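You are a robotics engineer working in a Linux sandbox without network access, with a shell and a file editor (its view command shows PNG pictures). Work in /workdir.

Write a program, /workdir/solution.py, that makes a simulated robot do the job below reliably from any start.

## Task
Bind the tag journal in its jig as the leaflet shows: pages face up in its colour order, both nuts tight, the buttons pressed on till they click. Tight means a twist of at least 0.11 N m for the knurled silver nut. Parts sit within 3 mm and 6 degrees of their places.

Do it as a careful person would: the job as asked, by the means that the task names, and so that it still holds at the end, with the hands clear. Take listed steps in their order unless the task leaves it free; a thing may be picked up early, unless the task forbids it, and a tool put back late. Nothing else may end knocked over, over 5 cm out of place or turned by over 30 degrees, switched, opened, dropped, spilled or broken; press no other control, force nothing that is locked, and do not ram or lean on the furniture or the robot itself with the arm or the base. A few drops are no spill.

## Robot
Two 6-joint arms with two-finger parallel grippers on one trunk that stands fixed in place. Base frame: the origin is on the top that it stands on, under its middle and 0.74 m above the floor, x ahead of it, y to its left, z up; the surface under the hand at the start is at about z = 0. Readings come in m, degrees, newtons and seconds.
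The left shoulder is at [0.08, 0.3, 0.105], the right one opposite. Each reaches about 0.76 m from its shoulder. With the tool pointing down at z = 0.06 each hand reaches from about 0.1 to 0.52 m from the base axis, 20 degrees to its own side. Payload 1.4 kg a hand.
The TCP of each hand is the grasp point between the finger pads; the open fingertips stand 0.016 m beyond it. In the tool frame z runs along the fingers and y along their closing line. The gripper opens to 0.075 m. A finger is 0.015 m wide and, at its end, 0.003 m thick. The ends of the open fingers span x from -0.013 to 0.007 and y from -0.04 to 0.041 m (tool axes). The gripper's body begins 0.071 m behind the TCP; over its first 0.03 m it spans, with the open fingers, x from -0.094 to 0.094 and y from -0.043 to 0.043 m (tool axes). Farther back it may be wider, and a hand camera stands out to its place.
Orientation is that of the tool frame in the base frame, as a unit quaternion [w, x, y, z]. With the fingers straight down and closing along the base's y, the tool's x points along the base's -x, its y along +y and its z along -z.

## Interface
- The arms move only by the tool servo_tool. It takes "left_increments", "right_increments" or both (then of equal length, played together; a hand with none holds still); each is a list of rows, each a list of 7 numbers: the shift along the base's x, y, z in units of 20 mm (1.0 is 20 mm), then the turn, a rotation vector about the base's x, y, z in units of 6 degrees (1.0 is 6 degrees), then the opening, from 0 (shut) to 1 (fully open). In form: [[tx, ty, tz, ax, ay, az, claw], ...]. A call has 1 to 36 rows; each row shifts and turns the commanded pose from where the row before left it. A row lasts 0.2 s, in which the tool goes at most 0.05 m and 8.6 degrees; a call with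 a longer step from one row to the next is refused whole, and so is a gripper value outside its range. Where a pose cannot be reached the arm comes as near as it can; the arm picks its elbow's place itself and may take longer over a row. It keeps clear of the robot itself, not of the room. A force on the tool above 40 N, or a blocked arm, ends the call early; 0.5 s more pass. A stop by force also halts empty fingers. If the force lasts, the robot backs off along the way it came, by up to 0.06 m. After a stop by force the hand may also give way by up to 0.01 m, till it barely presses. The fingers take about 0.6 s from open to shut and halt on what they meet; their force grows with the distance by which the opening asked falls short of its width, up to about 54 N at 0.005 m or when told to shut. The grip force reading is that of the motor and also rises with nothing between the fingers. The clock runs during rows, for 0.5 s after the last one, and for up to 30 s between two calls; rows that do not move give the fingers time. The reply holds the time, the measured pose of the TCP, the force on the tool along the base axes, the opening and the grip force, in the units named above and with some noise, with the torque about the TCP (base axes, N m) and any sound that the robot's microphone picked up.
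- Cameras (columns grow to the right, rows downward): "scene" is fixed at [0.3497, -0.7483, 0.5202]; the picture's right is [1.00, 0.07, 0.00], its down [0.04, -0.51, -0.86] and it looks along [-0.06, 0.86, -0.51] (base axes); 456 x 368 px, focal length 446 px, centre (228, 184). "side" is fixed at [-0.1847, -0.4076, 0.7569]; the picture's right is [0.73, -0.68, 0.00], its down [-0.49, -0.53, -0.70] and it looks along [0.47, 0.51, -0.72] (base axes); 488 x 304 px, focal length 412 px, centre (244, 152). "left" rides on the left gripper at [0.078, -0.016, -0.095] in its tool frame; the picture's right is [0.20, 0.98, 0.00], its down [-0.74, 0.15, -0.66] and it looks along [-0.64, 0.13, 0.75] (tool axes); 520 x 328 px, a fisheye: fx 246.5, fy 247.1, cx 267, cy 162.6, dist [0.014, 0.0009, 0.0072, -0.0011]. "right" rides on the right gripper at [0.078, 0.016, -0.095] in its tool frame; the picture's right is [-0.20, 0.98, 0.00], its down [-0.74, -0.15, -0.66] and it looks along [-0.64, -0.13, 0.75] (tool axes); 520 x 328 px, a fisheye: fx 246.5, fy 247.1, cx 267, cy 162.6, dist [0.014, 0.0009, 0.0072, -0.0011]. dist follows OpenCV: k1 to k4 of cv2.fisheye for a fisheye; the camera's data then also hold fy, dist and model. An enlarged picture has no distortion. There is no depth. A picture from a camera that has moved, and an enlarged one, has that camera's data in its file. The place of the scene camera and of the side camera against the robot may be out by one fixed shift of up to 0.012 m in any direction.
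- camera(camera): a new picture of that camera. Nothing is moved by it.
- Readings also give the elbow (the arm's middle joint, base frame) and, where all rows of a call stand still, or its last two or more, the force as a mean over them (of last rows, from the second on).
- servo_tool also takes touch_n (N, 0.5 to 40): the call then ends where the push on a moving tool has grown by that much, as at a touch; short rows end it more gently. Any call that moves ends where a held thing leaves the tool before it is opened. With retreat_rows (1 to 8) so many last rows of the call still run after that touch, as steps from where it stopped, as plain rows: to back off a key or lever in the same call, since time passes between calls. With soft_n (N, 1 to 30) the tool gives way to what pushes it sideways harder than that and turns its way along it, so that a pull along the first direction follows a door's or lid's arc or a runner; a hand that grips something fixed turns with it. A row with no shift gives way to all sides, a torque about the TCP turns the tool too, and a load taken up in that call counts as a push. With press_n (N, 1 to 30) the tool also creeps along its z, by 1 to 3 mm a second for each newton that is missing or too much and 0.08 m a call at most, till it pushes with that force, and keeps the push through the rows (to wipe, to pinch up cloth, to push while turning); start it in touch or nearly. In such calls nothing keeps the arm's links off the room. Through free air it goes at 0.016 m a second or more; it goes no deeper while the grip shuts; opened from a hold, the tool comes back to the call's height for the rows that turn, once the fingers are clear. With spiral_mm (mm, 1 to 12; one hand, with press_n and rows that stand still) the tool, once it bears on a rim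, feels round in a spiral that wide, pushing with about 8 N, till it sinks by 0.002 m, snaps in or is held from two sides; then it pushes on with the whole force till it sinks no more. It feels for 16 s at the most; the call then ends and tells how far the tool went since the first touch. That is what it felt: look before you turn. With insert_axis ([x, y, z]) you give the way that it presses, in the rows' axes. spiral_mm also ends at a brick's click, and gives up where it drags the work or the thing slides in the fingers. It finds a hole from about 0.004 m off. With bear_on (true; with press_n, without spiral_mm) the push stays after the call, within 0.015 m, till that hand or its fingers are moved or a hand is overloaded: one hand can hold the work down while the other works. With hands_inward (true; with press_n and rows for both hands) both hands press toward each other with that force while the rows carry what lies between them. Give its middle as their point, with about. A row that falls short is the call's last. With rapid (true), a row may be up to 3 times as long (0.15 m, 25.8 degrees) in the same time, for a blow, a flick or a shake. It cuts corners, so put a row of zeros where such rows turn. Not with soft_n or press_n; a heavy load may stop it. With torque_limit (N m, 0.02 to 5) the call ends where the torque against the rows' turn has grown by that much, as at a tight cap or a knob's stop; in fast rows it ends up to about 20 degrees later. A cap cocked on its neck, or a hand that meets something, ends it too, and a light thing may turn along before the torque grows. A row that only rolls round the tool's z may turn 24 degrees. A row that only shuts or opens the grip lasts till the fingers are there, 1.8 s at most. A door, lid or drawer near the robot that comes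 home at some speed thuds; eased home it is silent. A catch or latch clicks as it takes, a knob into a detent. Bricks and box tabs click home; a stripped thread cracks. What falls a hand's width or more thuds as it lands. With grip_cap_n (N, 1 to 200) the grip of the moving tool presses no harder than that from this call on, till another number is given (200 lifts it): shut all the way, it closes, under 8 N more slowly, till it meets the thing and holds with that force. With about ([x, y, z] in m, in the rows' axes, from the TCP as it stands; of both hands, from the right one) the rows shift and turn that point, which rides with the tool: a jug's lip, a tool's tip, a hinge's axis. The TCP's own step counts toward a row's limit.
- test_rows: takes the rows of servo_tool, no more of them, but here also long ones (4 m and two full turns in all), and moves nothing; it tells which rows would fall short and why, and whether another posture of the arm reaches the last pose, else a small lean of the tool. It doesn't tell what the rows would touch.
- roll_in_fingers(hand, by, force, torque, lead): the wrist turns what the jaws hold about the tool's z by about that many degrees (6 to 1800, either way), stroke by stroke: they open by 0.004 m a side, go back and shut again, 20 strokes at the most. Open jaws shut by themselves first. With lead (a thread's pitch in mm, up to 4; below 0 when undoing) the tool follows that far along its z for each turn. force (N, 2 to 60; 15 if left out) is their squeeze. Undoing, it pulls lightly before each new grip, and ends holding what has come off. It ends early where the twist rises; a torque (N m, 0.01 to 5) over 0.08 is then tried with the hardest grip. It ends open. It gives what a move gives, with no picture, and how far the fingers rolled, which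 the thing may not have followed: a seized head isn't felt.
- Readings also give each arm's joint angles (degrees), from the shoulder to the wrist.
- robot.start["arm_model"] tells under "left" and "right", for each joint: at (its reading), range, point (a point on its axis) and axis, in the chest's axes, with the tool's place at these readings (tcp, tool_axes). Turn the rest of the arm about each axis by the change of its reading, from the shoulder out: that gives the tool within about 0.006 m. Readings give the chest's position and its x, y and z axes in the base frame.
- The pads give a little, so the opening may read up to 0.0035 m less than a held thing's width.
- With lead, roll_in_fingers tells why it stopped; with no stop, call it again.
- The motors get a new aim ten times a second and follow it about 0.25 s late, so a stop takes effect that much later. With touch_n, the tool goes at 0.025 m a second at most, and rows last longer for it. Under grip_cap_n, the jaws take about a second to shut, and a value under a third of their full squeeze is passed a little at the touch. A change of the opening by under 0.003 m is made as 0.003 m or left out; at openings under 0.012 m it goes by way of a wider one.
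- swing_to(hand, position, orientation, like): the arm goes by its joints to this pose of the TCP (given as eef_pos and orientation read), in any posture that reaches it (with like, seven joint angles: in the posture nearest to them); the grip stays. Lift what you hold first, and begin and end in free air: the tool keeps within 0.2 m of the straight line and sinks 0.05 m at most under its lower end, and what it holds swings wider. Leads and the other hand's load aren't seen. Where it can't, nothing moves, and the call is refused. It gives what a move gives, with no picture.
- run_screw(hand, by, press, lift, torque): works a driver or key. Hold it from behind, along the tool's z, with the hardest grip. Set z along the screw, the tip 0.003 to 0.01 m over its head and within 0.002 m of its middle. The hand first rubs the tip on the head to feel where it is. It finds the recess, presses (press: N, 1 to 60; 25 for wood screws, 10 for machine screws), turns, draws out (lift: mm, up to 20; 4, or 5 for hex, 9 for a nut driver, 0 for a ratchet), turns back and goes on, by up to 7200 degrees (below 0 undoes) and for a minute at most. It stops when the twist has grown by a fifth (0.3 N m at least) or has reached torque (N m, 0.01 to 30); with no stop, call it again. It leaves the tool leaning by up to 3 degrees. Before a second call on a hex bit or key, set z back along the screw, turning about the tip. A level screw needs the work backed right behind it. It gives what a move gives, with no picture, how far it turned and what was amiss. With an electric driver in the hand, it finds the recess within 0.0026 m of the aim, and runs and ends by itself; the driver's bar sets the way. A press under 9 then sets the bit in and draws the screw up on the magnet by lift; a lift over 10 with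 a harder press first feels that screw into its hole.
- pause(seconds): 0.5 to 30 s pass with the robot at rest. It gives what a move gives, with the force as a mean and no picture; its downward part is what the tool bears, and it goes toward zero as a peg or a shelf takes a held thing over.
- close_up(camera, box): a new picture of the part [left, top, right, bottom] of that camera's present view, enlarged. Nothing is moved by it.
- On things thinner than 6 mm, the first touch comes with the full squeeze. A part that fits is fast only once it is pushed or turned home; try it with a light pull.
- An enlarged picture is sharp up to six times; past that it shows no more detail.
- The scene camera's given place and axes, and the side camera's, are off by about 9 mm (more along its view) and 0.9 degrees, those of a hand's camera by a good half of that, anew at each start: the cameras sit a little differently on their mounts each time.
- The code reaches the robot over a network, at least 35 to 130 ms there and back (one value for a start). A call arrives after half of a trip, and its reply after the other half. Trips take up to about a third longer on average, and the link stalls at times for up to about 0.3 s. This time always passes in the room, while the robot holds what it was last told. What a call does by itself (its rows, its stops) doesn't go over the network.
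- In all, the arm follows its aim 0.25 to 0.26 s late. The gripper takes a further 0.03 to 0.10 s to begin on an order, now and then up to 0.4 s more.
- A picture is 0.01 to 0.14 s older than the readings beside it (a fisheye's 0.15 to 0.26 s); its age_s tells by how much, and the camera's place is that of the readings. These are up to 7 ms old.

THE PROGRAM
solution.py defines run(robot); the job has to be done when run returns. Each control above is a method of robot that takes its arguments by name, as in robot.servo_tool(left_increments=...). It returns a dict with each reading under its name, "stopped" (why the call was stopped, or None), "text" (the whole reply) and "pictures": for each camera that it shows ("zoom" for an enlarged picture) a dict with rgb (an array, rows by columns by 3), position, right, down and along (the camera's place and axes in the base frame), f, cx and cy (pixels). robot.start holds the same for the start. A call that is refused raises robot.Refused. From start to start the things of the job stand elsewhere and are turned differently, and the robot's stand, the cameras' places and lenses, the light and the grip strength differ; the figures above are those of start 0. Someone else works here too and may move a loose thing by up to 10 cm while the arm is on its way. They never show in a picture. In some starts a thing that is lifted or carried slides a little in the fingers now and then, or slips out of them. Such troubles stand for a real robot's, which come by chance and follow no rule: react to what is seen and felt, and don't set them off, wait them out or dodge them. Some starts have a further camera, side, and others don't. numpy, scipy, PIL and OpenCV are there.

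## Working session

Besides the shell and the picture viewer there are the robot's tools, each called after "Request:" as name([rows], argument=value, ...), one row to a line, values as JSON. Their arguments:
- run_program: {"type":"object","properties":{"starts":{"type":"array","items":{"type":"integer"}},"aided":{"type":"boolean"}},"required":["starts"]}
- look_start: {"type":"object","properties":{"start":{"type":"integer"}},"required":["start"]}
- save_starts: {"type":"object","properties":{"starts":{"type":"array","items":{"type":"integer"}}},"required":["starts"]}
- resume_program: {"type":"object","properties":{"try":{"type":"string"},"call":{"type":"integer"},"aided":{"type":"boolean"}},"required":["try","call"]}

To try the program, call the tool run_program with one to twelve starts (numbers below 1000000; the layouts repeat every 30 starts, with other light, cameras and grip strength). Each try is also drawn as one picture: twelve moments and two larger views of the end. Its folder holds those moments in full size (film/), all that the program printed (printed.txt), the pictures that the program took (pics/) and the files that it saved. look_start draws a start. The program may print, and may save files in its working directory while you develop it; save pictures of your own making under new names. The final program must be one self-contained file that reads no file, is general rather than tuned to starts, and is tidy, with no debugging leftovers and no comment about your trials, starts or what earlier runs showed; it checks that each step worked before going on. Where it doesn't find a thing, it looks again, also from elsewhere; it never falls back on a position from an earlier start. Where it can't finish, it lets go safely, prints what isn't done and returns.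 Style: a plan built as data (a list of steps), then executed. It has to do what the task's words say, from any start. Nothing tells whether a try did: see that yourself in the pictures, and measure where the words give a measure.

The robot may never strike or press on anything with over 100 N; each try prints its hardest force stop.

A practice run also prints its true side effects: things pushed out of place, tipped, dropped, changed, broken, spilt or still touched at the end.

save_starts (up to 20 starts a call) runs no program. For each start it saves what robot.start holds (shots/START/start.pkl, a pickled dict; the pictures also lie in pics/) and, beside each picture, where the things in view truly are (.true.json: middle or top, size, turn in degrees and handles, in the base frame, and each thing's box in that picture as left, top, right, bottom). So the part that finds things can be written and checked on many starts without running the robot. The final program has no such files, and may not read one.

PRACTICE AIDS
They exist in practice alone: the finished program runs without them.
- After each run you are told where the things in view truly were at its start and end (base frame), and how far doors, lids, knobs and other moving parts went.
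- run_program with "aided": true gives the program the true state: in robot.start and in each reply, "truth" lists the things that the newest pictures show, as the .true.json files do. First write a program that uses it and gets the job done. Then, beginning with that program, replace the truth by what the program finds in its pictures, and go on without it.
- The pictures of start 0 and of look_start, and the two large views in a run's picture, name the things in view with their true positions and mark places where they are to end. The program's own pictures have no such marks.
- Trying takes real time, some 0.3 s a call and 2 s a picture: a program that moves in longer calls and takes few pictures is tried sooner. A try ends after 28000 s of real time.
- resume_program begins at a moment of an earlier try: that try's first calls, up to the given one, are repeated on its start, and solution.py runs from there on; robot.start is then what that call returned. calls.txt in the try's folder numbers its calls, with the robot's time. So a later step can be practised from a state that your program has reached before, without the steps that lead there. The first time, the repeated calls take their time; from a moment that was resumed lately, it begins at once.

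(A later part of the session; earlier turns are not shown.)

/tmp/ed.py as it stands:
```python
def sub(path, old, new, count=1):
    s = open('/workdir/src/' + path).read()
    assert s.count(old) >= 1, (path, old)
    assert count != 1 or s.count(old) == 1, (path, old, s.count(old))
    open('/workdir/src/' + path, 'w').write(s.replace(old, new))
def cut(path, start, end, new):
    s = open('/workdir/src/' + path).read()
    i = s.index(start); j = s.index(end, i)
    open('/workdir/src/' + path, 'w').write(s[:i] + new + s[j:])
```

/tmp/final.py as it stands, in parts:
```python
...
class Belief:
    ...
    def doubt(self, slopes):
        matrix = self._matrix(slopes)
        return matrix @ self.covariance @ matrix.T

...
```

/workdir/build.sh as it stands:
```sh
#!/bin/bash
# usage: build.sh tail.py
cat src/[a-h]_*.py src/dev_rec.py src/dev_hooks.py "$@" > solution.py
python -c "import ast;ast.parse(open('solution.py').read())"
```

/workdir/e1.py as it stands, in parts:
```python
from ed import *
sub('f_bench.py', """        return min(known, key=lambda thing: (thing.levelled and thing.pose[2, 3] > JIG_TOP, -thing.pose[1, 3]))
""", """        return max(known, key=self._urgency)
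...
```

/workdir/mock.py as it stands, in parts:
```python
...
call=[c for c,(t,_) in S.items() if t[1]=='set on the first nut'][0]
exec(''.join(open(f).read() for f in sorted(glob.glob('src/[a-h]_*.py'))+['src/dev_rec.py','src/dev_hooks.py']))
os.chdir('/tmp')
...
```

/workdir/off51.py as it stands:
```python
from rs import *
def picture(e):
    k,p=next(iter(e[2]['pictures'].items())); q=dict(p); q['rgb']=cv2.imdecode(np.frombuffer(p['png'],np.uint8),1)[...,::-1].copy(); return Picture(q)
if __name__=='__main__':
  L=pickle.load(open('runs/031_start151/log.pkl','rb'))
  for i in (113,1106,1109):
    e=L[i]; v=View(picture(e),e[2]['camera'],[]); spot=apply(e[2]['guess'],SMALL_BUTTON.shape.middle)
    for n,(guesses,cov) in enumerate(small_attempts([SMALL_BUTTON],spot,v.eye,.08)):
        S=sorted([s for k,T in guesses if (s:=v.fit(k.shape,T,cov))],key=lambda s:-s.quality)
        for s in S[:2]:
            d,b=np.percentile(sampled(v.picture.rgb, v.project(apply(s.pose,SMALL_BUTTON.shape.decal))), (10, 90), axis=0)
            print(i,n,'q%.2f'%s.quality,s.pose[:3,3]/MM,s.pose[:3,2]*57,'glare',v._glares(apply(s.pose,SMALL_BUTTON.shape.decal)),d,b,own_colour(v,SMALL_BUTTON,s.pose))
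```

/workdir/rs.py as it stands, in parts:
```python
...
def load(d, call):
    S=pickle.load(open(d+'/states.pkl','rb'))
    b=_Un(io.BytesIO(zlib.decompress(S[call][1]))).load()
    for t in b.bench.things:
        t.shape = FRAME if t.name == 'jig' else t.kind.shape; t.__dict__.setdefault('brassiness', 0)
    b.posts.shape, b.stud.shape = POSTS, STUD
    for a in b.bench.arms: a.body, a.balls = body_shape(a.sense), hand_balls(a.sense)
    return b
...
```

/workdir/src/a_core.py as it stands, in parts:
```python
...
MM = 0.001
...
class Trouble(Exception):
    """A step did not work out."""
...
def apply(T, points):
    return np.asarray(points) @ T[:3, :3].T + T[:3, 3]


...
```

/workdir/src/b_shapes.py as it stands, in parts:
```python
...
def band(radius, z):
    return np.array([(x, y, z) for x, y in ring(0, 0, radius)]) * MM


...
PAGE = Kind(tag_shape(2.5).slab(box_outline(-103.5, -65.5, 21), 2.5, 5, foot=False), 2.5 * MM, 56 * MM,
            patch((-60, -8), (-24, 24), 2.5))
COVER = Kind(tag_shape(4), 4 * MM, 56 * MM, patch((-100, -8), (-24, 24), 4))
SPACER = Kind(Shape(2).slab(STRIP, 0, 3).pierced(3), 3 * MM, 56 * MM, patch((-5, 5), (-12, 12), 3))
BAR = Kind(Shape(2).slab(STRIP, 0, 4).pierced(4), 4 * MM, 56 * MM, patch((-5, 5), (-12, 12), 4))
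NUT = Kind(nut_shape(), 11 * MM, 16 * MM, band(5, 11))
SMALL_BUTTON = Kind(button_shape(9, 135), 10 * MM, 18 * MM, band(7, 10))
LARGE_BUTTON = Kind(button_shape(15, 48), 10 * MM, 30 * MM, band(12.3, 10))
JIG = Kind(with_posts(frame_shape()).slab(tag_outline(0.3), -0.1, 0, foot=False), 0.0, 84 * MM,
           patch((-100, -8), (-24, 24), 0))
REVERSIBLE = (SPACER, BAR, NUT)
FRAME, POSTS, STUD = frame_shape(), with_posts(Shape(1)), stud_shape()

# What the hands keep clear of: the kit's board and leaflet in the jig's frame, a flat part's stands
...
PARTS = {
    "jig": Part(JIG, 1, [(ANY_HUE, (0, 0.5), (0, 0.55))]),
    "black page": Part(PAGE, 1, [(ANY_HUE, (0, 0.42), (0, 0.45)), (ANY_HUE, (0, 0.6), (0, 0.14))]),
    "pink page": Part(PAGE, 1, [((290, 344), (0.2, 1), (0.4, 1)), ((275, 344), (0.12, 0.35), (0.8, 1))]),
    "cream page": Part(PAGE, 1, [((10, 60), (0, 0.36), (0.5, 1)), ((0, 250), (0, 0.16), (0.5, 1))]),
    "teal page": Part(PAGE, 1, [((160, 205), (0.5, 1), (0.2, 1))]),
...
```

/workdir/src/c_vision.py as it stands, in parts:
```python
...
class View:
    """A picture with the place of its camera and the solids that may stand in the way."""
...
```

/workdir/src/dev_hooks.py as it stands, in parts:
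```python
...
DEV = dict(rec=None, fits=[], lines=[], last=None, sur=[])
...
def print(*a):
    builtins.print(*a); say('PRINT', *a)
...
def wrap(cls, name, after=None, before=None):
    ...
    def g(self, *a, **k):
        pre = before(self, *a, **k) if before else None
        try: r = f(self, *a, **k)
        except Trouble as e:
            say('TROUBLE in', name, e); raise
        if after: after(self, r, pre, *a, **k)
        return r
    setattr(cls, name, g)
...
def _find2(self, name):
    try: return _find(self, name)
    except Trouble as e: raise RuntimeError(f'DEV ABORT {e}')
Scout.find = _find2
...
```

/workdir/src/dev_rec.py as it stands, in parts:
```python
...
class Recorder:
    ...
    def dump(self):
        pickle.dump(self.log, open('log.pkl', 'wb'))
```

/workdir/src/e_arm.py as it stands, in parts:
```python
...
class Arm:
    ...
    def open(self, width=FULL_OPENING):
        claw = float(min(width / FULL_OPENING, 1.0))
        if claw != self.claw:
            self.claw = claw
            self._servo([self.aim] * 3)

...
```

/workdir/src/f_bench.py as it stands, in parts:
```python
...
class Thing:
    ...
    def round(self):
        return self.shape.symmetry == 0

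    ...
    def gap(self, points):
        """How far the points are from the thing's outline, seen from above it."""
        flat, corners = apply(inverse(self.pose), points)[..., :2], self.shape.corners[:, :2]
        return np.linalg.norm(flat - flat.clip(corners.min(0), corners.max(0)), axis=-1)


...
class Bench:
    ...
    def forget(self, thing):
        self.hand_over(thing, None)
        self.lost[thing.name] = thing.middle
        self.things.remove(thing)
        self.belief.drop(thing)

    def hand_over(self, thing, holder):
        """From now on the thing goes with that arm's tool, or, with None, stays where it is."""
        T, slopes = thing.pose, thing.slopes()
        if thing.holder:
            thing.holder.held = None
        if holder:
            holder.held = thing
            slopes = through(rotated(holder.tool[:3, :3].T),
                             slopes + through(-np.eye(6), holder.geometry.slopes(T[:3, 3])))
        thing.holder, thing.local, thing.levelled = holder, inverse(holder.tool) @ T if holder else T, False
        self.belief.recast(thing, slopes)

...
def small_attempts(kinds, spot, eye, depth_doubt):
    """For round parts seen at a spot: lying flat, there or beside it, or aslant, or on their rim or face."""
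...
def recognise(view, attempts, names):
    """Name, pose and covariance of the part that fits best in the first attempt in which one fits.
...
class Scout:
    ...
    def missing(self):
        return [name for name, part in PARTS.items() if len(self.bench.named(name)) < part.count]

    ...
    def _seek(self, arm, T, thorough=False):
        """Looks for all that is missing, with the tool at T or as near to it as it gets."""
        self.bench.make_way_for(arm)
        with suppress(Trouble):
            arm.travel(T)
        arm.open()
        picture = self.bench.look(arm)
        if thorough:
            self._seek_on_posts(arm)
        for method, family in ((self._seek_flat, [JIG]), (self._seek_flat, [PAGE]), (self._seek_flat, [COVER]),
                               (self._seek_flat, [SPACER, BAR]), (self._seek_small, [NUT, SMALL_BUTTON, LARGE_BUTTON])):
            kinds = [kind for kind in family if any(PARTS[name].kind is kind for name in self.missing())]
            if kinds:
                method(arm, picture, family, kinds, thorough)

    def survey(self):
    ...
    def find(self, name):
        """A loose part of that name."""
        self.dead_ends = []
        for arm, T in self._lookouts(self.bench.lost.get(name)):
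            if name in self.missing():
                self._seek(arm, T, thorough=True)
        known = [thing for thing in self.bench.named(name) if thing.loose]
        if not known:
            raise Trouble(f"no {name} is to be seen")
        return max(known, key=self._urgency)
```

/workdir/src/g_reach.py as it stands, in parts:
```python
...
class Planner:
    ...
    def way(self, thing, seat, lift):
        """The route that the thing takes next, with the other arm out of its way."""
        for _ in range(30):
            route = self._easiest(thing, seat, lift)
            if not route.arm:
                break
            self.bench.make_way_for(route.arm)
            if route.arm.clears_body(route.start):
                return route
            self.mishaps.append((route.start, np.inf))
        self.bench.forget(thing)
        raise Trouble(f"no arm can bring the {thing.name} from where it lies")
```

View /workdir/pics/m.png

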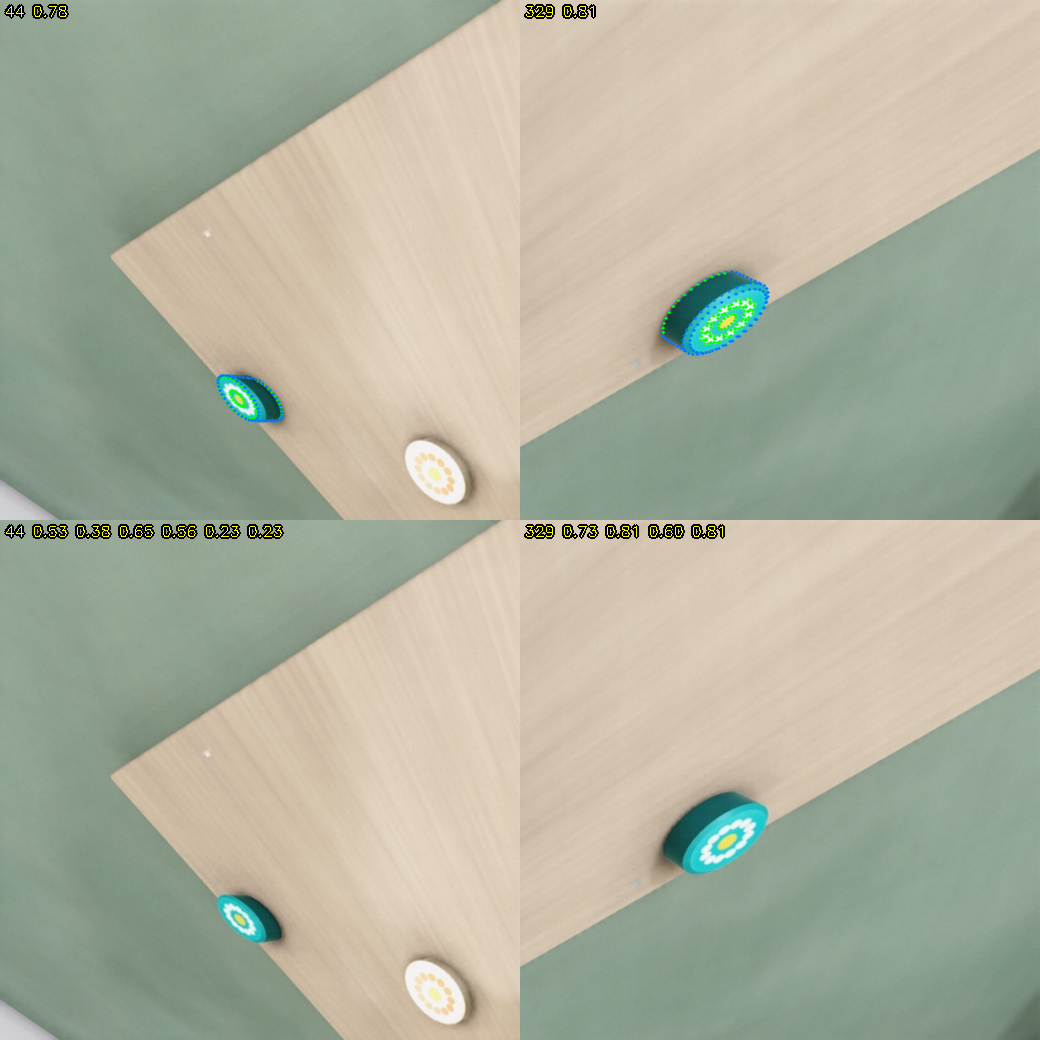

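```bash
cd /workdir && python - <<'E'
from ed import *
if 'band(6.3, 11)' not in open('src/b_shapes.py').read():
    sub('b_shapes.py','16 * MM, band(5, 11))','16 * MM, band(6.3, 11))')
    sub('b_shapes.py','REVERSIBLE = (SPACER, BAR, NUT)\n','REVERSIBLE = (SPACER, BAR, NUT)\nFAMILIES = ([JIG], [PAGE], [COVER], [SPACER, BAR], [NUT, SMALL_BUTTON, LARGE_BUTTON])      # kinds that look alike\n')
    sub('f_bench.py','''        for method, family in ((self._seek_flat, [JIG]), (self._seek_flat, [PAGE]), (self._seek_flat, [COVER]),
                               (self._seek_flat, [SPACER, BAR]), (self._seek_small, [NUT, SMALL_BUTTON, LARGE_BUTTON])):
            kinds = [kind for kind in family if any(PARTS[name].kind is kind for name in self.missing())]
            if kinds:
                method(arm, picture, family, kinds, thorough)
''','''        for family in FAMILIES:
            kinds = [kind for kind in family if any(PARTS[name].kind is kind for name in self.missing())]
            if kinds:
                (self._seek_small if NUT in family else self._seek_flat)(arm, picture, family, kinds, thorough)
''')
    sub('f_bench.py','''        """A loose part of that name."""
''','''        """A loose part of that name. If there is none, it may have been mistaken for a like one."""
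''')
    sub('f_bench.py','''        if not known:
            raise Trouble(f"no {name} is to be seen")
''','''        if not known:
            family = next(family for family in FAMILIES if PARTS[name].kind in family)
            self.bench.doubt(lambda thing: thing.kind in family)
            raise Trouble(f"no {name} is to be seen")
''')
    sub('f_bench.py','''    def hand_over(self, thing, holder):''','''    def doubt(self, suspect):
        """Forgets the loose things that are suspect, so that they are looked for afresh."""
        for thing in [thing for thing in self.things if thing.loose and thing.name != "jig" and suspect(thing)]:
            self.forget(thing)

    def hand_over(self, thing, holder):''')
    sub('g_reach.py','''        self.bench.forget(thing)
        raise Trouble(f"no arm can''','''        self.bench.doubt(lambda other: thing.gap(other.corners).min() < 15 * MM)
        raise Trouble(f"no arm can''')
    sub('dev_hooks.py','''    except Trouble as e: raise RuntimeError(f'DEV ABORT {e}')''','''    except Trouble as e:
        DEV['failed'] = DEV.get('failed', 0) + 1
        if DEV['failed'] > 1: raise RuntimeError(f'DEV ABORT {e}')
        raise''')
E
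cat > off55.py <<'E'
# re-run recognition on all pictures in which a round part was identified
from off51 import *
import multiprocessing as mp
def gather(d):
    if not os.path.exists(d+'/trace.txt'): return []
    hits=[(int(m[1]),m[2],m[0]) for m in re.finditer(r'^\[(\d+)\]\s+identify (teal button|cream button|nut).*',open(d+'/trace.txt').read(),re.M)]
    if not hits: return []
    L=pickle.load(open(d+'/log.pkl','rb'))
    return [(d,i,n,t,L[i]) for i,n,t in hits if 'camera' in L[i][2]]
def one(r):
    d,i,n,t,e=r; v=View(picture(e),e[2]['camera'],[]); spot=apply(e[2]['guess'],NUT.shape.middle); out=[]
    for name in ('nut','teal button','cream button'):
        k=PARTS[name].kind; f=recognise(v,small_attempts([k],spot,v.eye,.03),[name])
        if bool(f)!=(name==n): out.append(f'{d[5:]} {i} was {n}: {name} {"FOUND" if f else "missed"} {t[-48:]}')
    return out
if __name__=='__main__':
    if not os.path.exists('/tmp/round.pkl') or len(sys.argv)>1: pickle.dump(sum(map(gather,sorted(glob.glob('runs/02[789]_*')+glob.glob('runs/03*_*'))),[]),open('/tmp/round.pkl','wb'))
    R=pickle.load(open('/tmp/round.pkl','rb')); print(len(R))
    with mp.Pool(2) as p:
        for o in p.imap(one,R,8):
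            for l in o: print(l)
E
OMP_NUM_THREADS=1 OPENBLAS_NUM_THREADS=1 timeout 570 python off55.py
```

```text
303
```

```bash
cd /workdir; (OMP_NUM_THREADS=1 OPENBLAS_NUM_THREADS=1 nohup python -u off55.py > /tmp/off55.txt 2>&1; echo done >> /tmp/off55.txt) > /dev/null 2>&1 &
sleep 100; cat /tmp/off55.txt; top -bn1 | head -12
```

```text
303
027_start47 684 was nut: nut missed 6.5] [0.78, 0.73, 0.66] T[-394,-201,31] y-139 t0
027_start47 684 was nut: teal button FOUND 6.5] [0.78, 0.73, 0.66] T[-394,-201,31] y-139 t0
027_start47 691 was nut: nut missed 6.5] [0.79, 0.76, 0.75] T[-374,-229,27] y-139 t0
027_start47 691 was nut: teal button FOUND 6.5] [0.79, 0.76, 0.75] T[-374,-229,27] y-139 t0
027_start47 699 was nut: nut missed 6.5] [0.77, 0.76, 0.73] T[-374,-227,27] y-139 t0
027_start47 699 was nut: teal button FOUND 6.5] [0.77, 0.76, 0.73] T[-374,-227,27] y-139 t0
027_start47 707 was nut: nut missed 9.2    6.5] [0.78, 0.77] T[-349,-221,1] y-139 t0
027_start47 707 was nut: teal button FOUND 9.2    6.5] [0.78, 0.77] T[-349,-221,1] y-139 t0
top - 11:41:59 up 22:58,  0 users,  load average: 3.88, 3.54, 3.42
Tasks: 84 total, 3 running, 81 sleep, 0 d-sleep, 0 stopped, 0 zombie
%Cpu(s):100.0 us,  0.0 sy,  0.0 ni,  0.0 id,  0.0 wa,  0.0 hi,  0.0 si,  0.0 st 
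MiB Mem :   3984.7 total,   3245.2 free,    631.8 used,    385.5 buff/cache     
MiB Swap:      0.0 total,      0.0 free,      0.0 used.   3352.9 avail Mem 

  PID USER      PR  NI    VIRT    RES    SHR S  %CPU  %MEM     TIME+ COMMAND
12320 agent     20   0  522692 151212  21968 R 100.7   3.7   1:38.62 python3.13
12321 agent     20   0  522668 151184  21968 R 100.7   3.7   1:38.95 python3.13
  444 root      20   0   22316  16644   5556 S   4.8   0.4   7:41.86 python3.13
    1 root      10 -10   67448  14352   9956 S   0.0   0.4   5:35.72 process_a+
    2 root      20   0       0      0      0 S   0.0   0.0   0:00.02 kthreadd
```

```bash
cd /workdir && ./build.sh && cp -r src old/src_034
```

```text
(no output)
```

Request:
run_program(starts=[151,171,184,192,193,194,195,196,197,198,199,200], aided=true)

```text
start 151: the program ran to its end; ended at 2023 s after 1085 calls; force stops 0; side effects: none; picture: runs/034_start151/film.png
truly, at the start (base frame, m): black tag page middle [0.243, 0.095, 0.02], turned -90.0 degrees; brown spacer strip middle [0.233, -0.02, 0.019], turned -90.0 degrees; pink tag page middle [0.338, -0.395, 0.02], turned -90.0 degrees; brown spacer strip middle [0.233, -0.076, 0.019], turned -90.0 degrees; cream tag page middle [0.433, -0.055, 0.02], turned -90.0 degrees; brown spacer strip middle [0.233, -0.132, 0.019], turned -90.0 degrees; teal tag page middle [0.338, 0.095, 0.02], turned -90.0 degrees; brown spacer strip middle [0.233, -0.188, 0.019], turned -90.0 degrees; yellow tag page middle [0.338, -0.055, 0.02], turned -90.0 degrees; brown spacer strip middle [0.233, -0.244, 0.019], turned -90.0 degrees; purple tag page middle [0.433, 0.095, 0.02], turned -90.0 degrees; brown spacer strip middle [0.233, -0.3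, 0.019], turned -90.0 degrees; red front cover middle [0.433, -0.395, 0.022], turned -90.0 degrees; brass binding bar middle [0.233, -0.38, 0.019], turned -90.0 degrees; knurled silver nut middle [0.254, -0.571, 0.015], turned -171.0 degrees; knurled silver nut middle [0.177, -0.56, 0.007], turned -93.0 degrees
truly, at the end (base frame, m): black tag page middle [0.348, -0.219, 0.016], turned -90.0 degrees; brown spacer strip middle [0.349, -0.166, 0.017], turned -90.0 degrees; pink tag page middle [0.348, -0.22, 0.021], turned -91.0 degrees; brown spacer strip middle [0.349, -0.166, 0.022], turned -91.0 degrees; cream tag page middle [0.348, -0.219, 0.027], turned -90.0 degrees; brown spacer strip middle [0.349, -0.166, 0.027], turned -90.0 degrees; teal tag page middle [0.349, -0.22, 0.032], turned -90.0 degrees; brown spacer strip middle [0.349, -0.167, 0.033], turned -90.0 degrees; yellow tag page middle [0.348, -0.22, 0.037], turned -90.0 degrees; brown spacer strip middle [0.349, -0.167, 0.038], turned -90.0 degrees; purple tag page middle [0.349, -0.22, 0.043], turned -90.0 degrees; brown spacer strip middle [0.349, -0.166, 0.043], turned -90.0 degrees; red front cover middle [0.348, -0.219, 0.05], turned -90.0 degrees; brass binding bar middle [0.348, -0.165, 0.05], turned 90.0 degrees; knurled silver nut middle [0.366, -0.166, 0.057], turned 104.0 degrees; large cream button middle [0.348, -0.258, 0.055], turned 134.0 degrees
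press on the cream button: the cream button does not go on
The journal is bound.

start 171: the program ran to its end; ended at 1602 s after 875 calls; force stops 0; side effects: none; picture: runs/034_start171/film.png
truly, at the start (base frame, m): black tag page middle [0.193, 0.345, 0.02], turned -90.0 degrees; brown spacer strip middle [0.183, 0.23, 0.019], turned -90.0 degrees; pink tag page middle [0.288, -0.145, 0.02], turned -90.0 degrees; brown spacer strip middle [0.183, 0.174, 0.019], turned -90.0 degrees; cream tag page middle [0.383, 0.195, 0.02], turned -90.0 degrees; brown spacer strip middle [0.183, 0.118, 0.019], turned -90.0 degrees; teal tag page middle [0.288, 0.345, 0.02], turned -90.0 degrees; brown spacer strip middle [0.183, 0.062, 0.019], turned -90.0 degrees; yellow tag page middle [0.288, 0.195, 0.02], turned -90.0 degrees; brown spacer strip middle [0.183, 0.006, 0.019], turned -90.0 degrees; purple tag page middle [0.383, 0.345, 0.02], turned -90.0 degrees; brown spacer strip middle [0.183, -0.05, 0.019], turned -90.0 degrees; red front cover middle [0.383, -0.145, 0.022], turned -90.0 degrees; brass binding bar middle [0.183, -0.13, 0.019], turned -90.0 degrees; knurled silver nut middle [0.215, -0.255, 0.015], turned -127.0 degrees; knurled silver nut middle [0.137, -0.082, 0.015], turned 138.0 degrees
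truly, at the end (base frame, m): black tag page middle [0.299, 0.029, 0.016], turned -89.0 degrees; brown spacer strip middle [0.299, 0.083, 0.017], turned -90.0 degrees; pink tag page middle [0.299, 0.03, 0.021], turned -90.0 degrees; brown spacer strip middle [0.299, 0.083, 0.022], turned -90.0 degrees; cream tag page middle [0.299, 0.029, 0.027], turned -90.0 degrees; brown spacer strip middle [0.299, 0.082, 0.027], turned -90.0 degrees; teal tag page middle [0.299, 0.03, 0.032], turned -90.0 degrees; brown spacer strip middle [0.299, 0.082, 0.033], turned -89.0 degrees; yellow tag page middle [0.3, 0.029, 0.037], turned -89.0 degrees; brown spacer strip middle [0.299, 0.082, 0.038], turned -90.0 degrees; purple tag page middle [0.299, 0.029, 0.043], turned -90.0 degrees; brown spacer strip middle [0.299, 0.083, 0.043], turned -90.0 degrees; red front cover middle [0.298, 0.03, 0.05], turned -90.0 degrees; brass binding bar middle [0.298, 0.084, 0.05], turned -90.0 degrees; knurled silver nut middle [0.317, 0.083, 0.057], turned 73.0 degrees; knurled silver nut middle [0.281, 0.083, 0.057], turned -157.0 degrees
The journal is bound.

start 184: the program ran to its end; ended at 1641 s after 905 calls; force stops 0; side effects: none; picture: runs/034_start184/film.png
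truly, at the start (base frame, m): black tag page middle [0.243, 0.295, 0.02], turned -90.0 degrees; brown spacer strip middle [0.233, 0.18, 0.019], turned -90.0 degrees; pink tag page middle [0.338, -0.195, 0.02], turned -90.0 degrees; brown spacer strip middle [0.233, 0.124, 0.019], turned -90.0 degrees; cream tag page middle [0.433, 0.145, 0.02], turned -90.0 degrees; brown spacer strip middle [0.233, 0.068, 0.019], turned -90.0 degrees; teal tag page middle [0.338, 0.295, 0.02], turned -90.0 degrees; brown spacer strip middle [0.233, 0.012, 0.019], turned -90.0 degrees; yellow tag page middle [0.338, 0.145, 0.02], turned -90.0 degrees; brown spacer strip middle [0.233, -0.044, 0.019], turned -90.0 degrees; purple tag page middle [0.433, 0.295, 0.02], turned -90.0 degrees; brown spacer strip middle [0.233, -0.1, 0.019], turned -90.0 degrees; red front cover middle [0.433, -0.195, 0.022], turned -90.0 degrees; brass binding bar middle [0.233, -0.18, 0.019], turned -90.0 degrees; knurled silver nut middle [0.284, -0.422, 0.007], turned 174.0 degrees; knurled silver nut middle [0.219, -0.362, 0.015], turned 78.0 degrees
truly, at the end (base frame, m): black tag page middle [0.349, -0.02, 0.016], turned -90.0 degrees; brown spacer strip middle [0.348, 0.033, 0.017], turned -90.0 degrees; pink tag page middle [0.348, -0.021, 0.021], turned -91.0 degrees; brown spacer strip middle [0.349, 0.033, 0.022], turned -90.0 degrees; cream tag page middle [0.349, -0.021, 0.027], turned -90.0 degrees; brown spacer strip middle [0.349, 0.033, 0.027], turned -90.0 degrees; teal tag page middle [0.35, -0.021, 0.032], turned -90.0 degrees; brown spacer strip middle [0.349, 0.032, 0.033], turned -90.0 degrees; yellow tag page middle [0.349, -0.021, 0.037], turned -91.0 degrees; brown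 spacer strip middle [0.349, 0.032, 0.038], turned -90.0 degrees; purple tag page middle [0.348, -0.021, 0.043], turned -90.0 degrees; brown spacer strip middle [0.349, 0.032, 0.043], turned -90.0 degrees; red front cover middle [0.348, -0.02, 0.05], turned -91.0 degrees; brass binding bar middle [0.348, 0.034, 0.05], turned -91.0 degrees; knurled silver nut middle [0.367, 0.033, 0.057], turned 41.0 degrees; knurled silver nut middle [0.331, 0.033, 0.057], turned -82.0 degrees
The journal is bound.

start 192: the program ran to its end; ended at 1677 s after 925 calls; force stops 0; side effects: none; picture: runs/034_start192/film.png
truly, at the start (base frame, m): black tag page middle [0.243, 0.245, 0.02], turned -90.0 degrees; brown spacer strip middle [0.233, 0.13, 0.019], turned -90.0 degrees; pink tag page middle [0.338, -0.245, 0.02], turned -90.0 degrees; brown spacer strip middle [0.233, 0.074, 0.019], turned -90.0 degrees; cream tag page middle [0.433, 0.095, 0.02], turned -90.0 degrees; brown spacer strip middle [0.233, 0.018, 0.019], turned -90.0 degrees; teal tag page middle [0.338, 0.245, 0.02], turned -90.0 degrees; brown spacer strip middle [0.233, -0.038, 0.019], turned -90.0 degrees; yellow tag page middle [0.338, 0.095, 0.02], turned -90.0 degrees; brown spacer strip middle [0.233, -0.094, 0.019], turned -90.0 degrees; purple tag page middle [0.433, 0.245, 0.02], turned -90.0 degrees; brown spacer strip middle [0.233, -0.15, 0.019], turned -90.0 degrees; red front cover middle [0.433, -0.245, 0.022], turned -90.0 degrees; brass binding bar middle [0.233, -0.23, 0.019], turned -90.0 degrees; knurled silver nut middle [0.146, -0.164, 0.006], turned 141.0 degrees; knurled silver nut middle [0.257, -0.19, 0.015], turned -71.0 degrees
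truly, at the end (base frame, m): black tag page middle [0.347, -0.07, 0.016], turned -91.0 degrees; brown spacer strip middle [0.349, -0.016, 0.017], turned -91.0 degrees; pink tag page middle [0.348, -0.07, 0.021], turned -91.0 degrees; brown spacer strip middle [0.348, -0.016, 0.022], turned -90.0 degrees; cream tag page middle [0.348, -0.07, 0.027], turned -90.0 degrees; brown spacer strip middle [0.349, -0.017, 0.027], turned -90.0 degrees; teal tag page middle [0.348, -0.07, 0.032], turned -90.0 degrees; brown spacer strip middle [0.349, -0.017, 0.033], turned -90.0 degrees; yellow tag page middle [0.348, -0.07, 0.037], turned -91.0 degrees; brown spacer strip middle [0.349, -0.017, 0.038], turned -90.0 degrees; purple tag page middle [0.348, -0.07, 0.043], turned -91.0 degrees; brown spacer strip middle [0.348, -0.017, 0.043], turned -90.0 degrees; red front cover middle [0.347, -0.069, 0.05], turned -91.0 degrees; brass binding bar middle [0.348, -0.015, 0.05], turned -91.0 degrees; knurled silver nut middle [0.331, -0.016, 0.058], turned -144.0 degrees; knurled silver nut middle [0.367, -0.016, 0.057], turned -174.0 degrees
thread the pink page on the posts: the pink page slipped out of the fingers
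thread the teal page on the posts: the teal page slipped out of the fingers
thread the teal page on the posts: the hand did not get to the teal page
thread the teal page on the posts: no arm can bring the teal page from where it lies
The journal is bound.

start 193: the program ran to its end; ended at 1529 s after 875 calls; force stops 0; side effects: none; picture: runs/034_start193/film.png
truly, at the start (base frame, m): black tag page middle [0.243, 0.345, 0.02], turned -90.0 degrees; brown spacer strip middle [0.233, 0.23, 0.019], turned -90.0 degrees; pink tag page middle [0.338, -0.145, 0.02], turned -90.0 degrees; brown spacer strip middle [0.233, 0.174, 0.019], turned -90.0 degrees; cream tag page middle [0.433, 0.195, 0.02], turned -90.0 degrees; brown spacer strip middle [0.233, 0.118, 0.019], turned -90.0 degrees; teal tag page middle [0.338, 0.345, 0.02], turned -90.0 degrees; brown spacer strip middle [0.233, 0.062, 0.019], turned -90.0 degrees; yellow tag page middle [0.338, 0.195, 0.02], turned -90.0 degrees; brown spacer strip middle [0.233, 0.006, 0.019], turned -90.0 degrees; purple tag page middle [0.433, 0.345, 0.02], turned -90.0 degrees; brown spacer strip middle [0.233, -0.05, 0.019], turned -90.0 degrees; red front cover middle [0.433, -0.145, 0.022], turned -90.0 degrees; brass binding bar middle [0.233, -0.13, 0.019], turned -90.0 degrees; knurled silver nut middle [0.164, 0.104, 0.006], turned -171.0 degrees; knurled silver nut middle [0.295, -0.315, 0.015], turned 102.0 degrees
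truly, at the end (base frame, m): black tag page middle [0.347, 0.03, 0.016], turned -91.0 degrees; brown spacer strip middle [0.349, 0.084, 0.017], turned -90.0 degrees; pink tag page middle [0.346, 0.03, 0.021], turned -92.0 degrees; brown spacer strip middle [0.348, 0.083, 0.022], turned -92.0 degrees; cream tag page middle [0.347, 0.03, 0.027], turned -92.0 degrees; brown spacer strip middle [0.349, 0.083, 0.027], turned -92.0 degrees; teal tag page middle [0.347, 0.03, 0.032], turned -92.0 degrees; brown spacer strip middle [0.349, 0.083, 0.033], turned -91.0 degrees; yellow tag page middle [0.347, 0.03, 0.037], turned -91.0 degrees; brown spacer strip middle [0.348, 0.083, 0.038], turned -90.0 degrees; purple tag page middle [0.348, 0.029, 0.043], turned -90.0 degrees; brown spacer strip middle [0.349, 0.083, 0.043], turned -90.0 degrees; red front cover middle [0.348, 0.031, 0.05], turned -90.0 degrees; brass binding bar middle [0.348, 0.084, 0.05], turned -91.0 degrees; knurled silver nut middle [0.331, 0.084, 0.057], turned -67.0 degrees; knurled silver nut middle [0.367, 0.083, 0.057], turned -177.0 degrees
The journal is bound.

start 194: the program ran to its end; ended at 1555 s after 851 calls; force stops 0; side effects: none; picture: runs/034_start194/film.png
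truly, at the start (base frame, m): black tag page middle [0.243, 0.395, 0.02], turned -90.0 degrees; brown spacer strip middle [0.233, 0.28, 0.019], turned -90.0 degrees; pink tag page middle [0.338, -0.095, 0.02], turned -90.0 degrees; brown spacer strip middle [0.233, 0.224, 0.019], turned -90.0 degrees; cream tag page middle [0.433, 0.245, 0.02], turned -90.0 degrees; brown spacer strip middle [0.233, 0.168, 0.019], turned -90.0 degrees; teal tag page middle [0.338, 0.395, 0.02], turned -90.0 degrees; brown spacer strip middle [0.233, 0.112, 0.019], turned -90.0 degrees; yellow tag page middle [0.338, 0.245, 0.02], turned -90.0 degrees; brown spacer strip middle [0.233, 0.056, 0.019], turned -90.0 degrees; purple tag page middle [0.433, 0.395, 0.02], turned -90.0 degrees; brown spacer strip middle [0.233, 0.0, 0.019], turned -90.0 degrees; red front cover middle [0.433, -0.095, 0.022], turned -90.0 degrees; brass binding bar middle [0.233, -0.08, 0.019], turned -90.0 degrees; knurled silver nut middle [0.119, -0.124, 0.006], turned 109.0 degrees; knurled silver nut middle [0.273, -0.244, 0.015], turned -116.0 degrees
truly, at the end (base frame, m): black tag page middle [0.348, 0.08, 0.016], turned -90.0 degrees; brown spacer strip middle [0.348, 0.133, 0.017], turned -90.0 degrees; pink tag page middle [0.348, 0.079, 0.021], turned -90.0 degrees; brown spacer strip middle [0.348, 0.133, 0.022], turned -89.0 degrees; cream tag page middle [0.348, 0.08, 0.027], turned -90.0 degrees; brown spacer strip middle [0.348, 0.134, 0.027], turned -90.0 degrees; teal tag page middle [0.349, 0.08, 0.032], turned -90.0 degrees; brown spacer strip middle [0.349, 0.133, 0.033], turned -90.0 degrees; yellow tag page middle [0.348, 0.079, 0.037], turned -91.0 degrees; brown spacer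 strip middle [0.348, 0.133, 0.038], turned -90.0 degrees; purple tag page middle [0.349, 0.079, 0.043], turned -90.0 degrees; brown spacer strip middle [0.348, 0.133, 0.043], turned -90.0 degrees; red front cover middle [0.348, 0.081, 0.05], turned -90.0 degrees; brass binding bar middle [0.348, 0.134, 0.05], turned -91.0 degrees; knurled silver nut middle [0.331, 0.134, 0.057], turned -174.0 degrees; knurled silver nut middle [0.367, 0.133, 0.057], turned -12.0 degrees
The journal is bound.

start 195: the program ran to its end; ended at 1604 s after 869 calls; force stops 0; side effects: none; picture: runs/034_start195/film.png
truly, at the start (base frame, m): black tag page middle [0.243, 0.295, 0.02], turned -90.0 degrees; brown spacer strip middle [0.233, 0.18, 0.019], turned -90.0 degrees; pink tag page middle [0.338, -0.195, 0.02], turned -90.0 degrees; brown spacer strip middle [0.233, 0.124, 0.019], turned -90.0 degrees; cream tag page middle [0.433, 0.145, 0.02], turned -90.0 degrees; brown spacer strip middle [0.233, 0.068, 0.019], turned -90.0 degrees; teal tag page middle [0.338, 0.295, 0.02], turned -90.0 degrees; brown spacer strip middle [0.233, 0.012, 0.019], turned -90.0 degrees; yellow tag page middle [0.338, 0.145, 0.02], turned -90.0 degrees; brown spacer strip middle [0.233, -0.044, 0.019], turned -90.0 degrees; purple tag page middle [0.433, 0.295, 0.02], turned -90.0 degrees; brown spacer strip middle [0.233, -0.1, 0.019], turned -90.0 degrees; red front cover middle [0.433, -0.195, 0.022], turned -90.0 degrees; brass binding bar middle [0.233, -0.18, 0.019], turned -90.0 degrees; knurled silver nut middle [0.292, -0.334, 0.015], turned 45.0 degrees; knurled silver nut middle [0.203, -0.139, 0.015], turned -107.0 degrees
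truly, at the end (base frame, m): black tag page middle [0.349, -0.021, 0.016], turned -90.0 degrees; brown spacer strip middle [0.349, 0.033, 0.017], turned -90.0 degrees; pink tag page middle [0.349, -0.021, 0.021], turned -90.0 degrees; brown spacer strip middle [0.349, 0.033, 0.022], turned -90.0 degrees; cream tag page middle [0.349, -0.021, 0.027], turned -90.0 degrees; brown spacer strip middle [0.349, 0.033, 0.027], turned -90.0 degrees; teal tag page middle [0.348, -0.021, 0.032], turned -91.0 degrees; brown spacer strip middle [0.349, 0.032, 0.033], turned -90.0 degrees; yellow tag page middle [0.349, -0.021, 0.037], turned -90.0 degrees; brown spacer strip middle [0.349, 0.032, 0.038], turned -90.0 degrees; purple tag page middle [0.349, -0.021, 0.043], turned -90.0 degrees; brown spacer strip middle [0.349, 0.033, 0.043], turned -90.0 degrees; red front cover middle [0.348, -0.02, 0.05], turned -90.0 degrees; knurled silver nut middle [0.367, 0.033, 0.057], turned 96.0 degrees; knurled silver nut middle [0.331, 0.033, 0.057], turned 124.0 degrees; large cream button middle [0.348, -0.059, 0.055], turned 104.0 degrees
The journal is bound.

start 196: the program ran to its end; ended at 1770 s after 947 calls; force stops 0; side effects: none; picture: runs/034_start196/film.png
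truly, at the start (base frame, m): black tag page middle [0.243, 0.095, 0.02], turned -90.0 degrees; brown spacer strip middle [0.233, -0.02, 0.019], turned -90.0 degrees; pink tag page middle [0.338, -0.395, 0.02], turned -90.0 degrees; brown spacer strip middle [0.233, -0.076, 0.019], turned -90.0 degrees; cream tag page middle [0.433, -0.055, 0.02], turned -90.0 degrees; brown spacer strip middle [0.233, -0.132, 0.019], turned -90.0 degrees; teal tag page middle [0.338, 0.095, 0.02], turned -90.0 degrees; brown spacer strip middle [0.233, -0.188, 0.019], turned -90.0 degrees; yellow tag page middle [0.338, -0.055, 0.02], turned -90.0 degrees; brown spacer strip middle [0.233, -0.244, 0.019], turned -90.0 degrees; purple tag page middle [0.433, 0.095, 0.02], turned -90.0 degrees; brown spacer strip middle [0.233, -0.3, 0.019], turned -90.0 degrees; red front cover middle [0.433, -0.395, 0.022], turned -90.0 degrees; brass binding bar middle [0.233, -0.38, 0.019], turned -90.0 degrees; knurled silver nut middle [0.173, -0.586, 0.006], turned 9.0 degrees; knurled silver nut middle [0.174, -0.358, 0.009], turned -20.0 degrees
truly, at the end (base frame, m): black tag page middle [0.347, -0.221, 0.016], turned -91.0 degrees; brown spacer strip middle [0.348, -0.167, 0.017], turned -91.0 degrees; pink tag page middle [0.347, -0.221, 0.021], turned -91.0 degrees; brown spacer strip middle [0.349, -0.167, 0.022], turned -91.0 degrees; cream tag page middle [0.347, -0.22, 0.027], turned -91.0 degrees; brown spacer strip middle [0.348, -0.168, 0.027], turned -91.0 degrees; teal tag page middle [0.347, -0.221, 0.032], turned -91.0 degrees; brown spacer strip middle [0.349, -0.168, 0.033], turned -91.0 degrees; yellow tag page middle [0.348, -0.221, 0.037], turned -91.0 degrees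; brown spacer strip middle [0.349, -0.168, 0.038], turned -91.0 degrees; purple tag page middle [0.349, -0.221, 0.043], turned -90.0 degrees; brown spacer strip middle [0.348, -0.167, 0.043], turned -91.0 degrees; red front cover middle [0.347, -0.22, 0.05], turned -91.0 degrees; brass binding bar middle [0.348, -0.166, 0.05], turned 89.0 degrees; knurled silver nut middle [0.367, -0.167, 0.057], turned 151.0 degrees; knurled silver nut middle [0.331, -0.167, 0.057], turned 164.0 degrees
The journal is bound.

start 197: the program ran to its end; ended at 1117 s after 688 calls; force stops 0; side effects: tags nut1 is still touched; picture: runs/034_start197/film.png
truly, at the start (base frame, m): black tag page middle [0.193, 0.245, 0.02], turned -90.0 degrees; brown spacer strip middle [0.183, 0.13, 0.019], turned -90.0 degrees; pink tag page middle [0.288, -0.245, 0.02], turned -90.0 degrees; brown spacer strip middle [0.183, 0.074, 0.019], turned -90.0 degrees; cream tag page middle [0.383, 0.095, 0.02], turned -90.0 degrees; brown spacer strip middle [0.183, 0.018, 0.019], turned -90.0 degrees; teal tag page middle [0.288, 0.245, 0.02], turned -90.0 degrees; brown spacer strip middle [0.183, -0.038, 0.019], turned -90.0 degrees; yellow tag page middle [0.288, 0.095, 0.02], turned -90.0 degrees; brown spacer strip middle [0.183, -0.094, 0.019], turned -90.0 degrees; purple tag page middle [0.383, 0.245, 0.02], turned -90.0 degrees; brown spacer strip middle [0.183, -0.15, 0.019], turned -90.0 degrees; red front cover middle [0.383, -0.245, 0.022], turned -90.0 degrees; brass binding bar middle [0.183, -0.23, 0.019], turned -90.0 degrees; knurled silver nut middle [0.188, -0.404, 0.015], turned -139.0 degrees; knurled silver nut middle [0.016, -0.096, 0.006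], turned 35.0 degrees
truly, at the end (base frame, m): black tag page middle [0.298, -0.07, 0.016], turned -90.0 degrees; brown spacer strip middle [0.298, -0.015, 0.017], turned -90.0 degrees; pink tag page middle [0.298, -0.069, 0.021], turned -90.0 degrees; brown spacer strip middle [0.299, -0.016, 0.022], turned -90.0 degrees; cream tag page middle [0.299, -0.07, 0.026], turned -90.0 degrees; brown spacer strip middle [0.299, -0.016, 0.027], turned -90.0 degrees; teal tag page middle [0.299, -0.07, 0.032], turned -90.0 degrees; brown spacer strip middle [0.299, -0.016, 0.033], turned -90.0 degrees; yellow tag page middle [0.299, -0.07, 0.037], turned -90.0 degrees; brown spacer strip middle [0.299, -0.015, 0.038], turned -90.0 degrees; purple tag page middle [0.299, -0.069, 0.043], turned -90.0 degrees; brown spacer strip middle [0.298, -0.016, 0.043], turned -90.0 degrees; red front cover middle [0.298, -0.07, 0.05], turned -90.0 degrees; brass binding bar middle [0.298, -0.016, 0.051], turned 90.0 degrees; knurled silver nut middle [0.188, -0.404, 0.015], turned -139.0 degrees; knurled silver nut middle [0.073, -0.056, 0.089], turned -17.0 degrees
thread the black page on the posts: the fingers did not close on the black page
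thread the brass bar on the posts: the brass bar slipped out of the fingers
set on the first nut: the left arm did not get where it was to go
set on the first nut: the left arm did not get where it was to go
set on the first nut: the left arm did not get where it was to go
set on the first nut: the left arm did not get where it was to go
set on the first nut: the left arm did not get where it was to go
set on the first nut: the left arm did not get where it was to go
set on the first nut: the left arm did not get where it was to go
take the hands away: the left arm did not get where it was to go
take the hands away: the left arm did not get where it was to go
take the hands away: the left arm did not get where it was to go
take the hands away: the left arm did not get where it was to go
take the hands away: the left arm did not get where it was to go
take the hands away: the left arm did not get where it was to go
take the hands away: the left arm did not get where it was to go
Not done: set on the first nut; run the first nut down; set on the second nut; tighten the second nut; tighten the first nut; make sure of the second nut; press on the teal button; press on the cream button; take the hands away

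start 198: the program ran to its end; ended at 1241 s after 587 calls; force stops 0; side effects: none; picture: runs/034_start198/film.png
truly, at the start (base frame, m): black tag page middle [0.243, 0.395, 0.02], turned -90.0 degrees; brown spacer strip middle [0.233, 0.28, 0.019], turned -90.0 degrees; pink tag page middle [0.338, -0.095, 0.02], turned -90.0 degrees; brown spacer strip middle [0.233, 0.224, 0.019], turned -90.0 degrees; cream tag page middle [0.433, 0.245, 0.02], turned -90.0 degrees; brown spacer strip middle [0.233, 0.168, 0.019], turned -90.0 degrees; teal tag page middle [0.338, 0.395, 0.02], turned -90.0 degrees; brown spacer strip middle [0.233, 0.112, 0.019], turned -90.0 degrees; yellow tag page middle [0.338, 0.245, 0.02], turned -90.0 degrees; brown spacer strip middle [0.233, 0.056, 0.019], turned -90.0 degrees; purple tag page middle [0.433, 0.395, 0.02], turned -90.0 degrees; brown spacer strip middle [0.233, 0.0, 0.019], turned -90.0 degrees; red front cover middle [0.433, -0.095, 0.022], turned -90.0 degrees; brass binding bar middle [0.233, -0.08, 0.019], turned -90.0 degrees; knurled silver nut middle [0.205, -0.04, 0.015], turned 40.0 degrees; large cream button middle [0.445, -0.292, 0.014], turned -155.0 degrees
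truly, at the end (base frame, m): black tag page middle [0.349, 0.08, 0.016], turned -90.0 degrees; pink tag page middle [0.348, 0.081, 0.021], turned -90.0 degrees; cream tag page middle [0.433, 0.245, 0.02], turned -90.0 degrees; teal tag page middle [0.348, 0.081, 0.032], turned -90.0 degrees; brown spacer strip middle [0.349, 0.135, 0.033], turned -90.0 degrees; yellow tag page middle [0.35, 0.081, 0.027], turned -89.0 degrees; brown spacer strip middle [0.233, 0.056, 0.019], turned -90.0 degrees; purple tag page middle [0.433, 0.395, 0.02], turned -90.0 degrees; brown spacer strip middle [0.233, 0.0, 0.019], turned -90.0 degrees; red front cover middle [0.433, -0.095, 0.022], turned -90.0 degrees; brass binding bar middle [0.233, -0.08, 0.019], turned -90.0 degrees; knurled silver nut middle [0.205, -0.04, 0.015], turned 40.0 degrees; small teal button middle [0.309, -0.181, 0.014], turned -106.0 degrees; ink pot rack middle [0.123, -0.625, 0.01], turned -90.0 degrees
thread the yellow page on the posts: no yellow page is to be seen
le "solution.py", line 2097, in dev_run
    try: body(rec)
         ~~~~^^^^^
  File "solution.py", line 1994, in run
    undone = list(itertools.dropwhile(binder.achieves, PLAN))
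  File "solution.py", line 2044, in g
    try: r = f(self, *a, **k)
             ~^^^^^^^^^^^^^^^
  File "solution.py", line 1970, in achieves
    step.action(self, *step.arguments)
    ~~~~~~~~~~~^^^^^^^^^^^^^^^^^^^^^^^
  File "solution.py", line 1855, in thread
    thing = self.scout.find(name)
  File "solution.py", line 2092, in _find2
    if DEV['failed'] > 1: raise RuntimeError(f'DEV ABORT {e}')
                          ^^^^^^^^^^^^^^^^^^^^^^^^^^^^^^^^^^^^
RuntimeError: DEV ABORT no yellow page is to be seen

start 199: the program ran to its end; ended at 1701 s after 969 calls; force stops 0; side effects: none; picture: runs/034_start199/film.png
truly, at the start (base frame, m): black tag page middle [0.243, 0.295, 0.02], turned -90.0 degrees; brown spacer strip middle [0.233, 0.18, 0.019], turned -90.0 degrees; pink tag page middle [0.338, -0.195, 0.02], turned -90.0 degrees; brown spacer strip middle [0.233, 0.124, 0.019], turned -90.0 degrees; cream tag page middle [0.433, 0.145, 0.02], turned -90.0 degrees; brown spacer strip middle [0.233, 0.068, 0.019], turned -90.0 degrees; teal tag page middle [0.338, 0.295, 0.02], turned -90.0 degrees; brown spacer strip middle [0.233, 0.012, 0.019], turned -90.0 degrees; yellow tag page middle [0.338, 0.145, 0.02], turned -90.0 degrees; brown spacer strip middle [0.233, -0.044, 0.019], turned -90.0 degrees; purple tag page middle [0.433, 0.295, 0.02], turned -90.0 degrees; brown spacer strip middle [0.233, -0.1, 0.019], turned -90.0 degrees; red front cover middle [0.433, -0.195, 0.022], turned -90.0 degrees; brass binding bar middle [0.233, -0.18, 0.019], turned -90.0 degrees; knurled silver nut middle [0.14, -0.22, 0.006], turned -60.0 degrees; knurled silver nut middle [0.196, -0.24, 0.015], turned -9.0 degrees
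truly, at the end (base frame, m): black tag page middle [0.348, -0.02, 0.016], turned -90.0 degrees; brown spacer strip middle [0.348, 0.034, 0.017], turned -91.0 degrees; pink tag page middle [0.348, -0.019, 0.021], turned -90.0 degrees; brown spacer strip middle [0.348, 0.034, 0.022], turned -90.0 degrees; cream tag page middle [0.348, -0.02, 0.027], turned -90.0 degrees; brown spacer strip middle [0.348, 0.034, 0.027], turned -90.0 degrees; teal tag page middle [0.349, -0.02, 0.032], turned -90.0 degrees; brown spacer strip middle [0.348, 0.033, 0.033], turned -90.0 degrees; yellow tag page middle [0.348, -0.02, 0.037], turned -90.0 degrees; brown spacer strip middle [0.348, 0.033, 0.038], turned -90.0 degrees; purple tag page middle [0.348, -0.02, 0.043], turned -90.0 degrees; brown spacer strip middle [0.348, 0.034, 0.043], turned -90.0 degrees; red front cover middle [0.348, -0.019, 0.05], turned -91.0 degrees; brass binding bar middle [0.348, 0.035, 0.05], turned -90.0 degrees; knurled silver nut middle [0.366, 0.034, 0.057], turned 100.0 degrees; knurled silver nut middle [0.33, 0.034, 0.057], turned 176.0 degrees
thread the brass bar on the posts: the brass bar sticks on the posts
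The journal is bound.

start 200: the program ran to its end; ended at 1688 s after 883 calls; force stops 0; side effects: none; picture: runs/034_start200/film.png
truly, at the start (base frame, m): black tag page middle [0.243, 0.195, 0.02], turned -90.0 degrees; brown spacer strip middle [0.233, 0.08, 0.019], turned -90.0 degrees; pink tag page middle [0.338, -0.295, 0.02], turned -90.0 degrees; brown spacer strip middle [0.233, 0.024, 0.019], turned -90.0 degrees; cream tag page middle [0.433, 0.045, 0.02], turned -90.0 degrees; brown spacer strip middle [0.233, -0.032, 0.019], turned -90.0 degrees; teal tag page middle [0.338, 0.195, 0.02], turned -90.0 degrees; brown spacer strip middle [0.233, -0.088, 0.019], turned -90.0 degrees; yellow tag page middle [0.338, 0.045, 0.02], turned -90.0 degrees; brown spacer strip middle [0.233, -0.144, 0.019], turned -90.0 degrees; purple tag page middle [0.433, 0.195, 0.02], turned -90.0 degrees; brown spacer strip middle [0.233, -0.2, 0.019], turned -90.0 degrees; red front cover middle [0.433, -0.295, 0.022], turned -90.0 degrees; brass binding bar middle [0.233, -0.28, 0.019], turned -90.0 degrees; knurled silver nut middle [0.226, -0.511, 0.015], turned 147.0 degrees; knurled silver nut middle [0.164, -0.502, 0.006], turned 49.0 degrees
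truly, at the end (base frame, m): black tag page middle [0.348, -0.12, 0.016], turned -91.0 degrees; brown spacer strip middle [0.349, -0.066, 0.017], turned -90.0 degrees; pink tag page middle [0.348, -0.12, 0.021], turned -91.0 degrees; brown spacer strip middle [0.348, -0.067, 0.022], turned -90.0 degrees; cream tag page middle [0.349, -0.121, 0.027], turned -90.0 degrees; brown spacer strip middle [0.349, -0.067, 0.027], turned -91.0 degrees; teal tag page middle [0.348, -0.12, 0.032], turned -91.0 degrees; brown spacer strip middle [0.349, -0.067, 0.033], turned -90.0 degrees; yellow tag page middle [0.348, -0.121, 0.037], turned -91.0 degrees; brown spacer strip middle [0.348, -0.068, 0.038], turned -91.0 degrees; purple tag page middle [0.348, -0.121, 0.043], turned -91.0 degrees; brown spacer strip middle [0.348, -0.067, 0.043], turned -91.0 degrees; red front cover middle [0.348, -0.12, 0.05], turned -91.0 degrees; brass binding bar middle [0.348, -0.066, 0.05], turned -91.0 degrees; knurled silver nut middle [0.367, -0.067, 0.057], turned 23.0 degrees; knurled silver nut middle [0.331, -0.066, 0.057], turned -148.0 degrees
The journal is bound.
```

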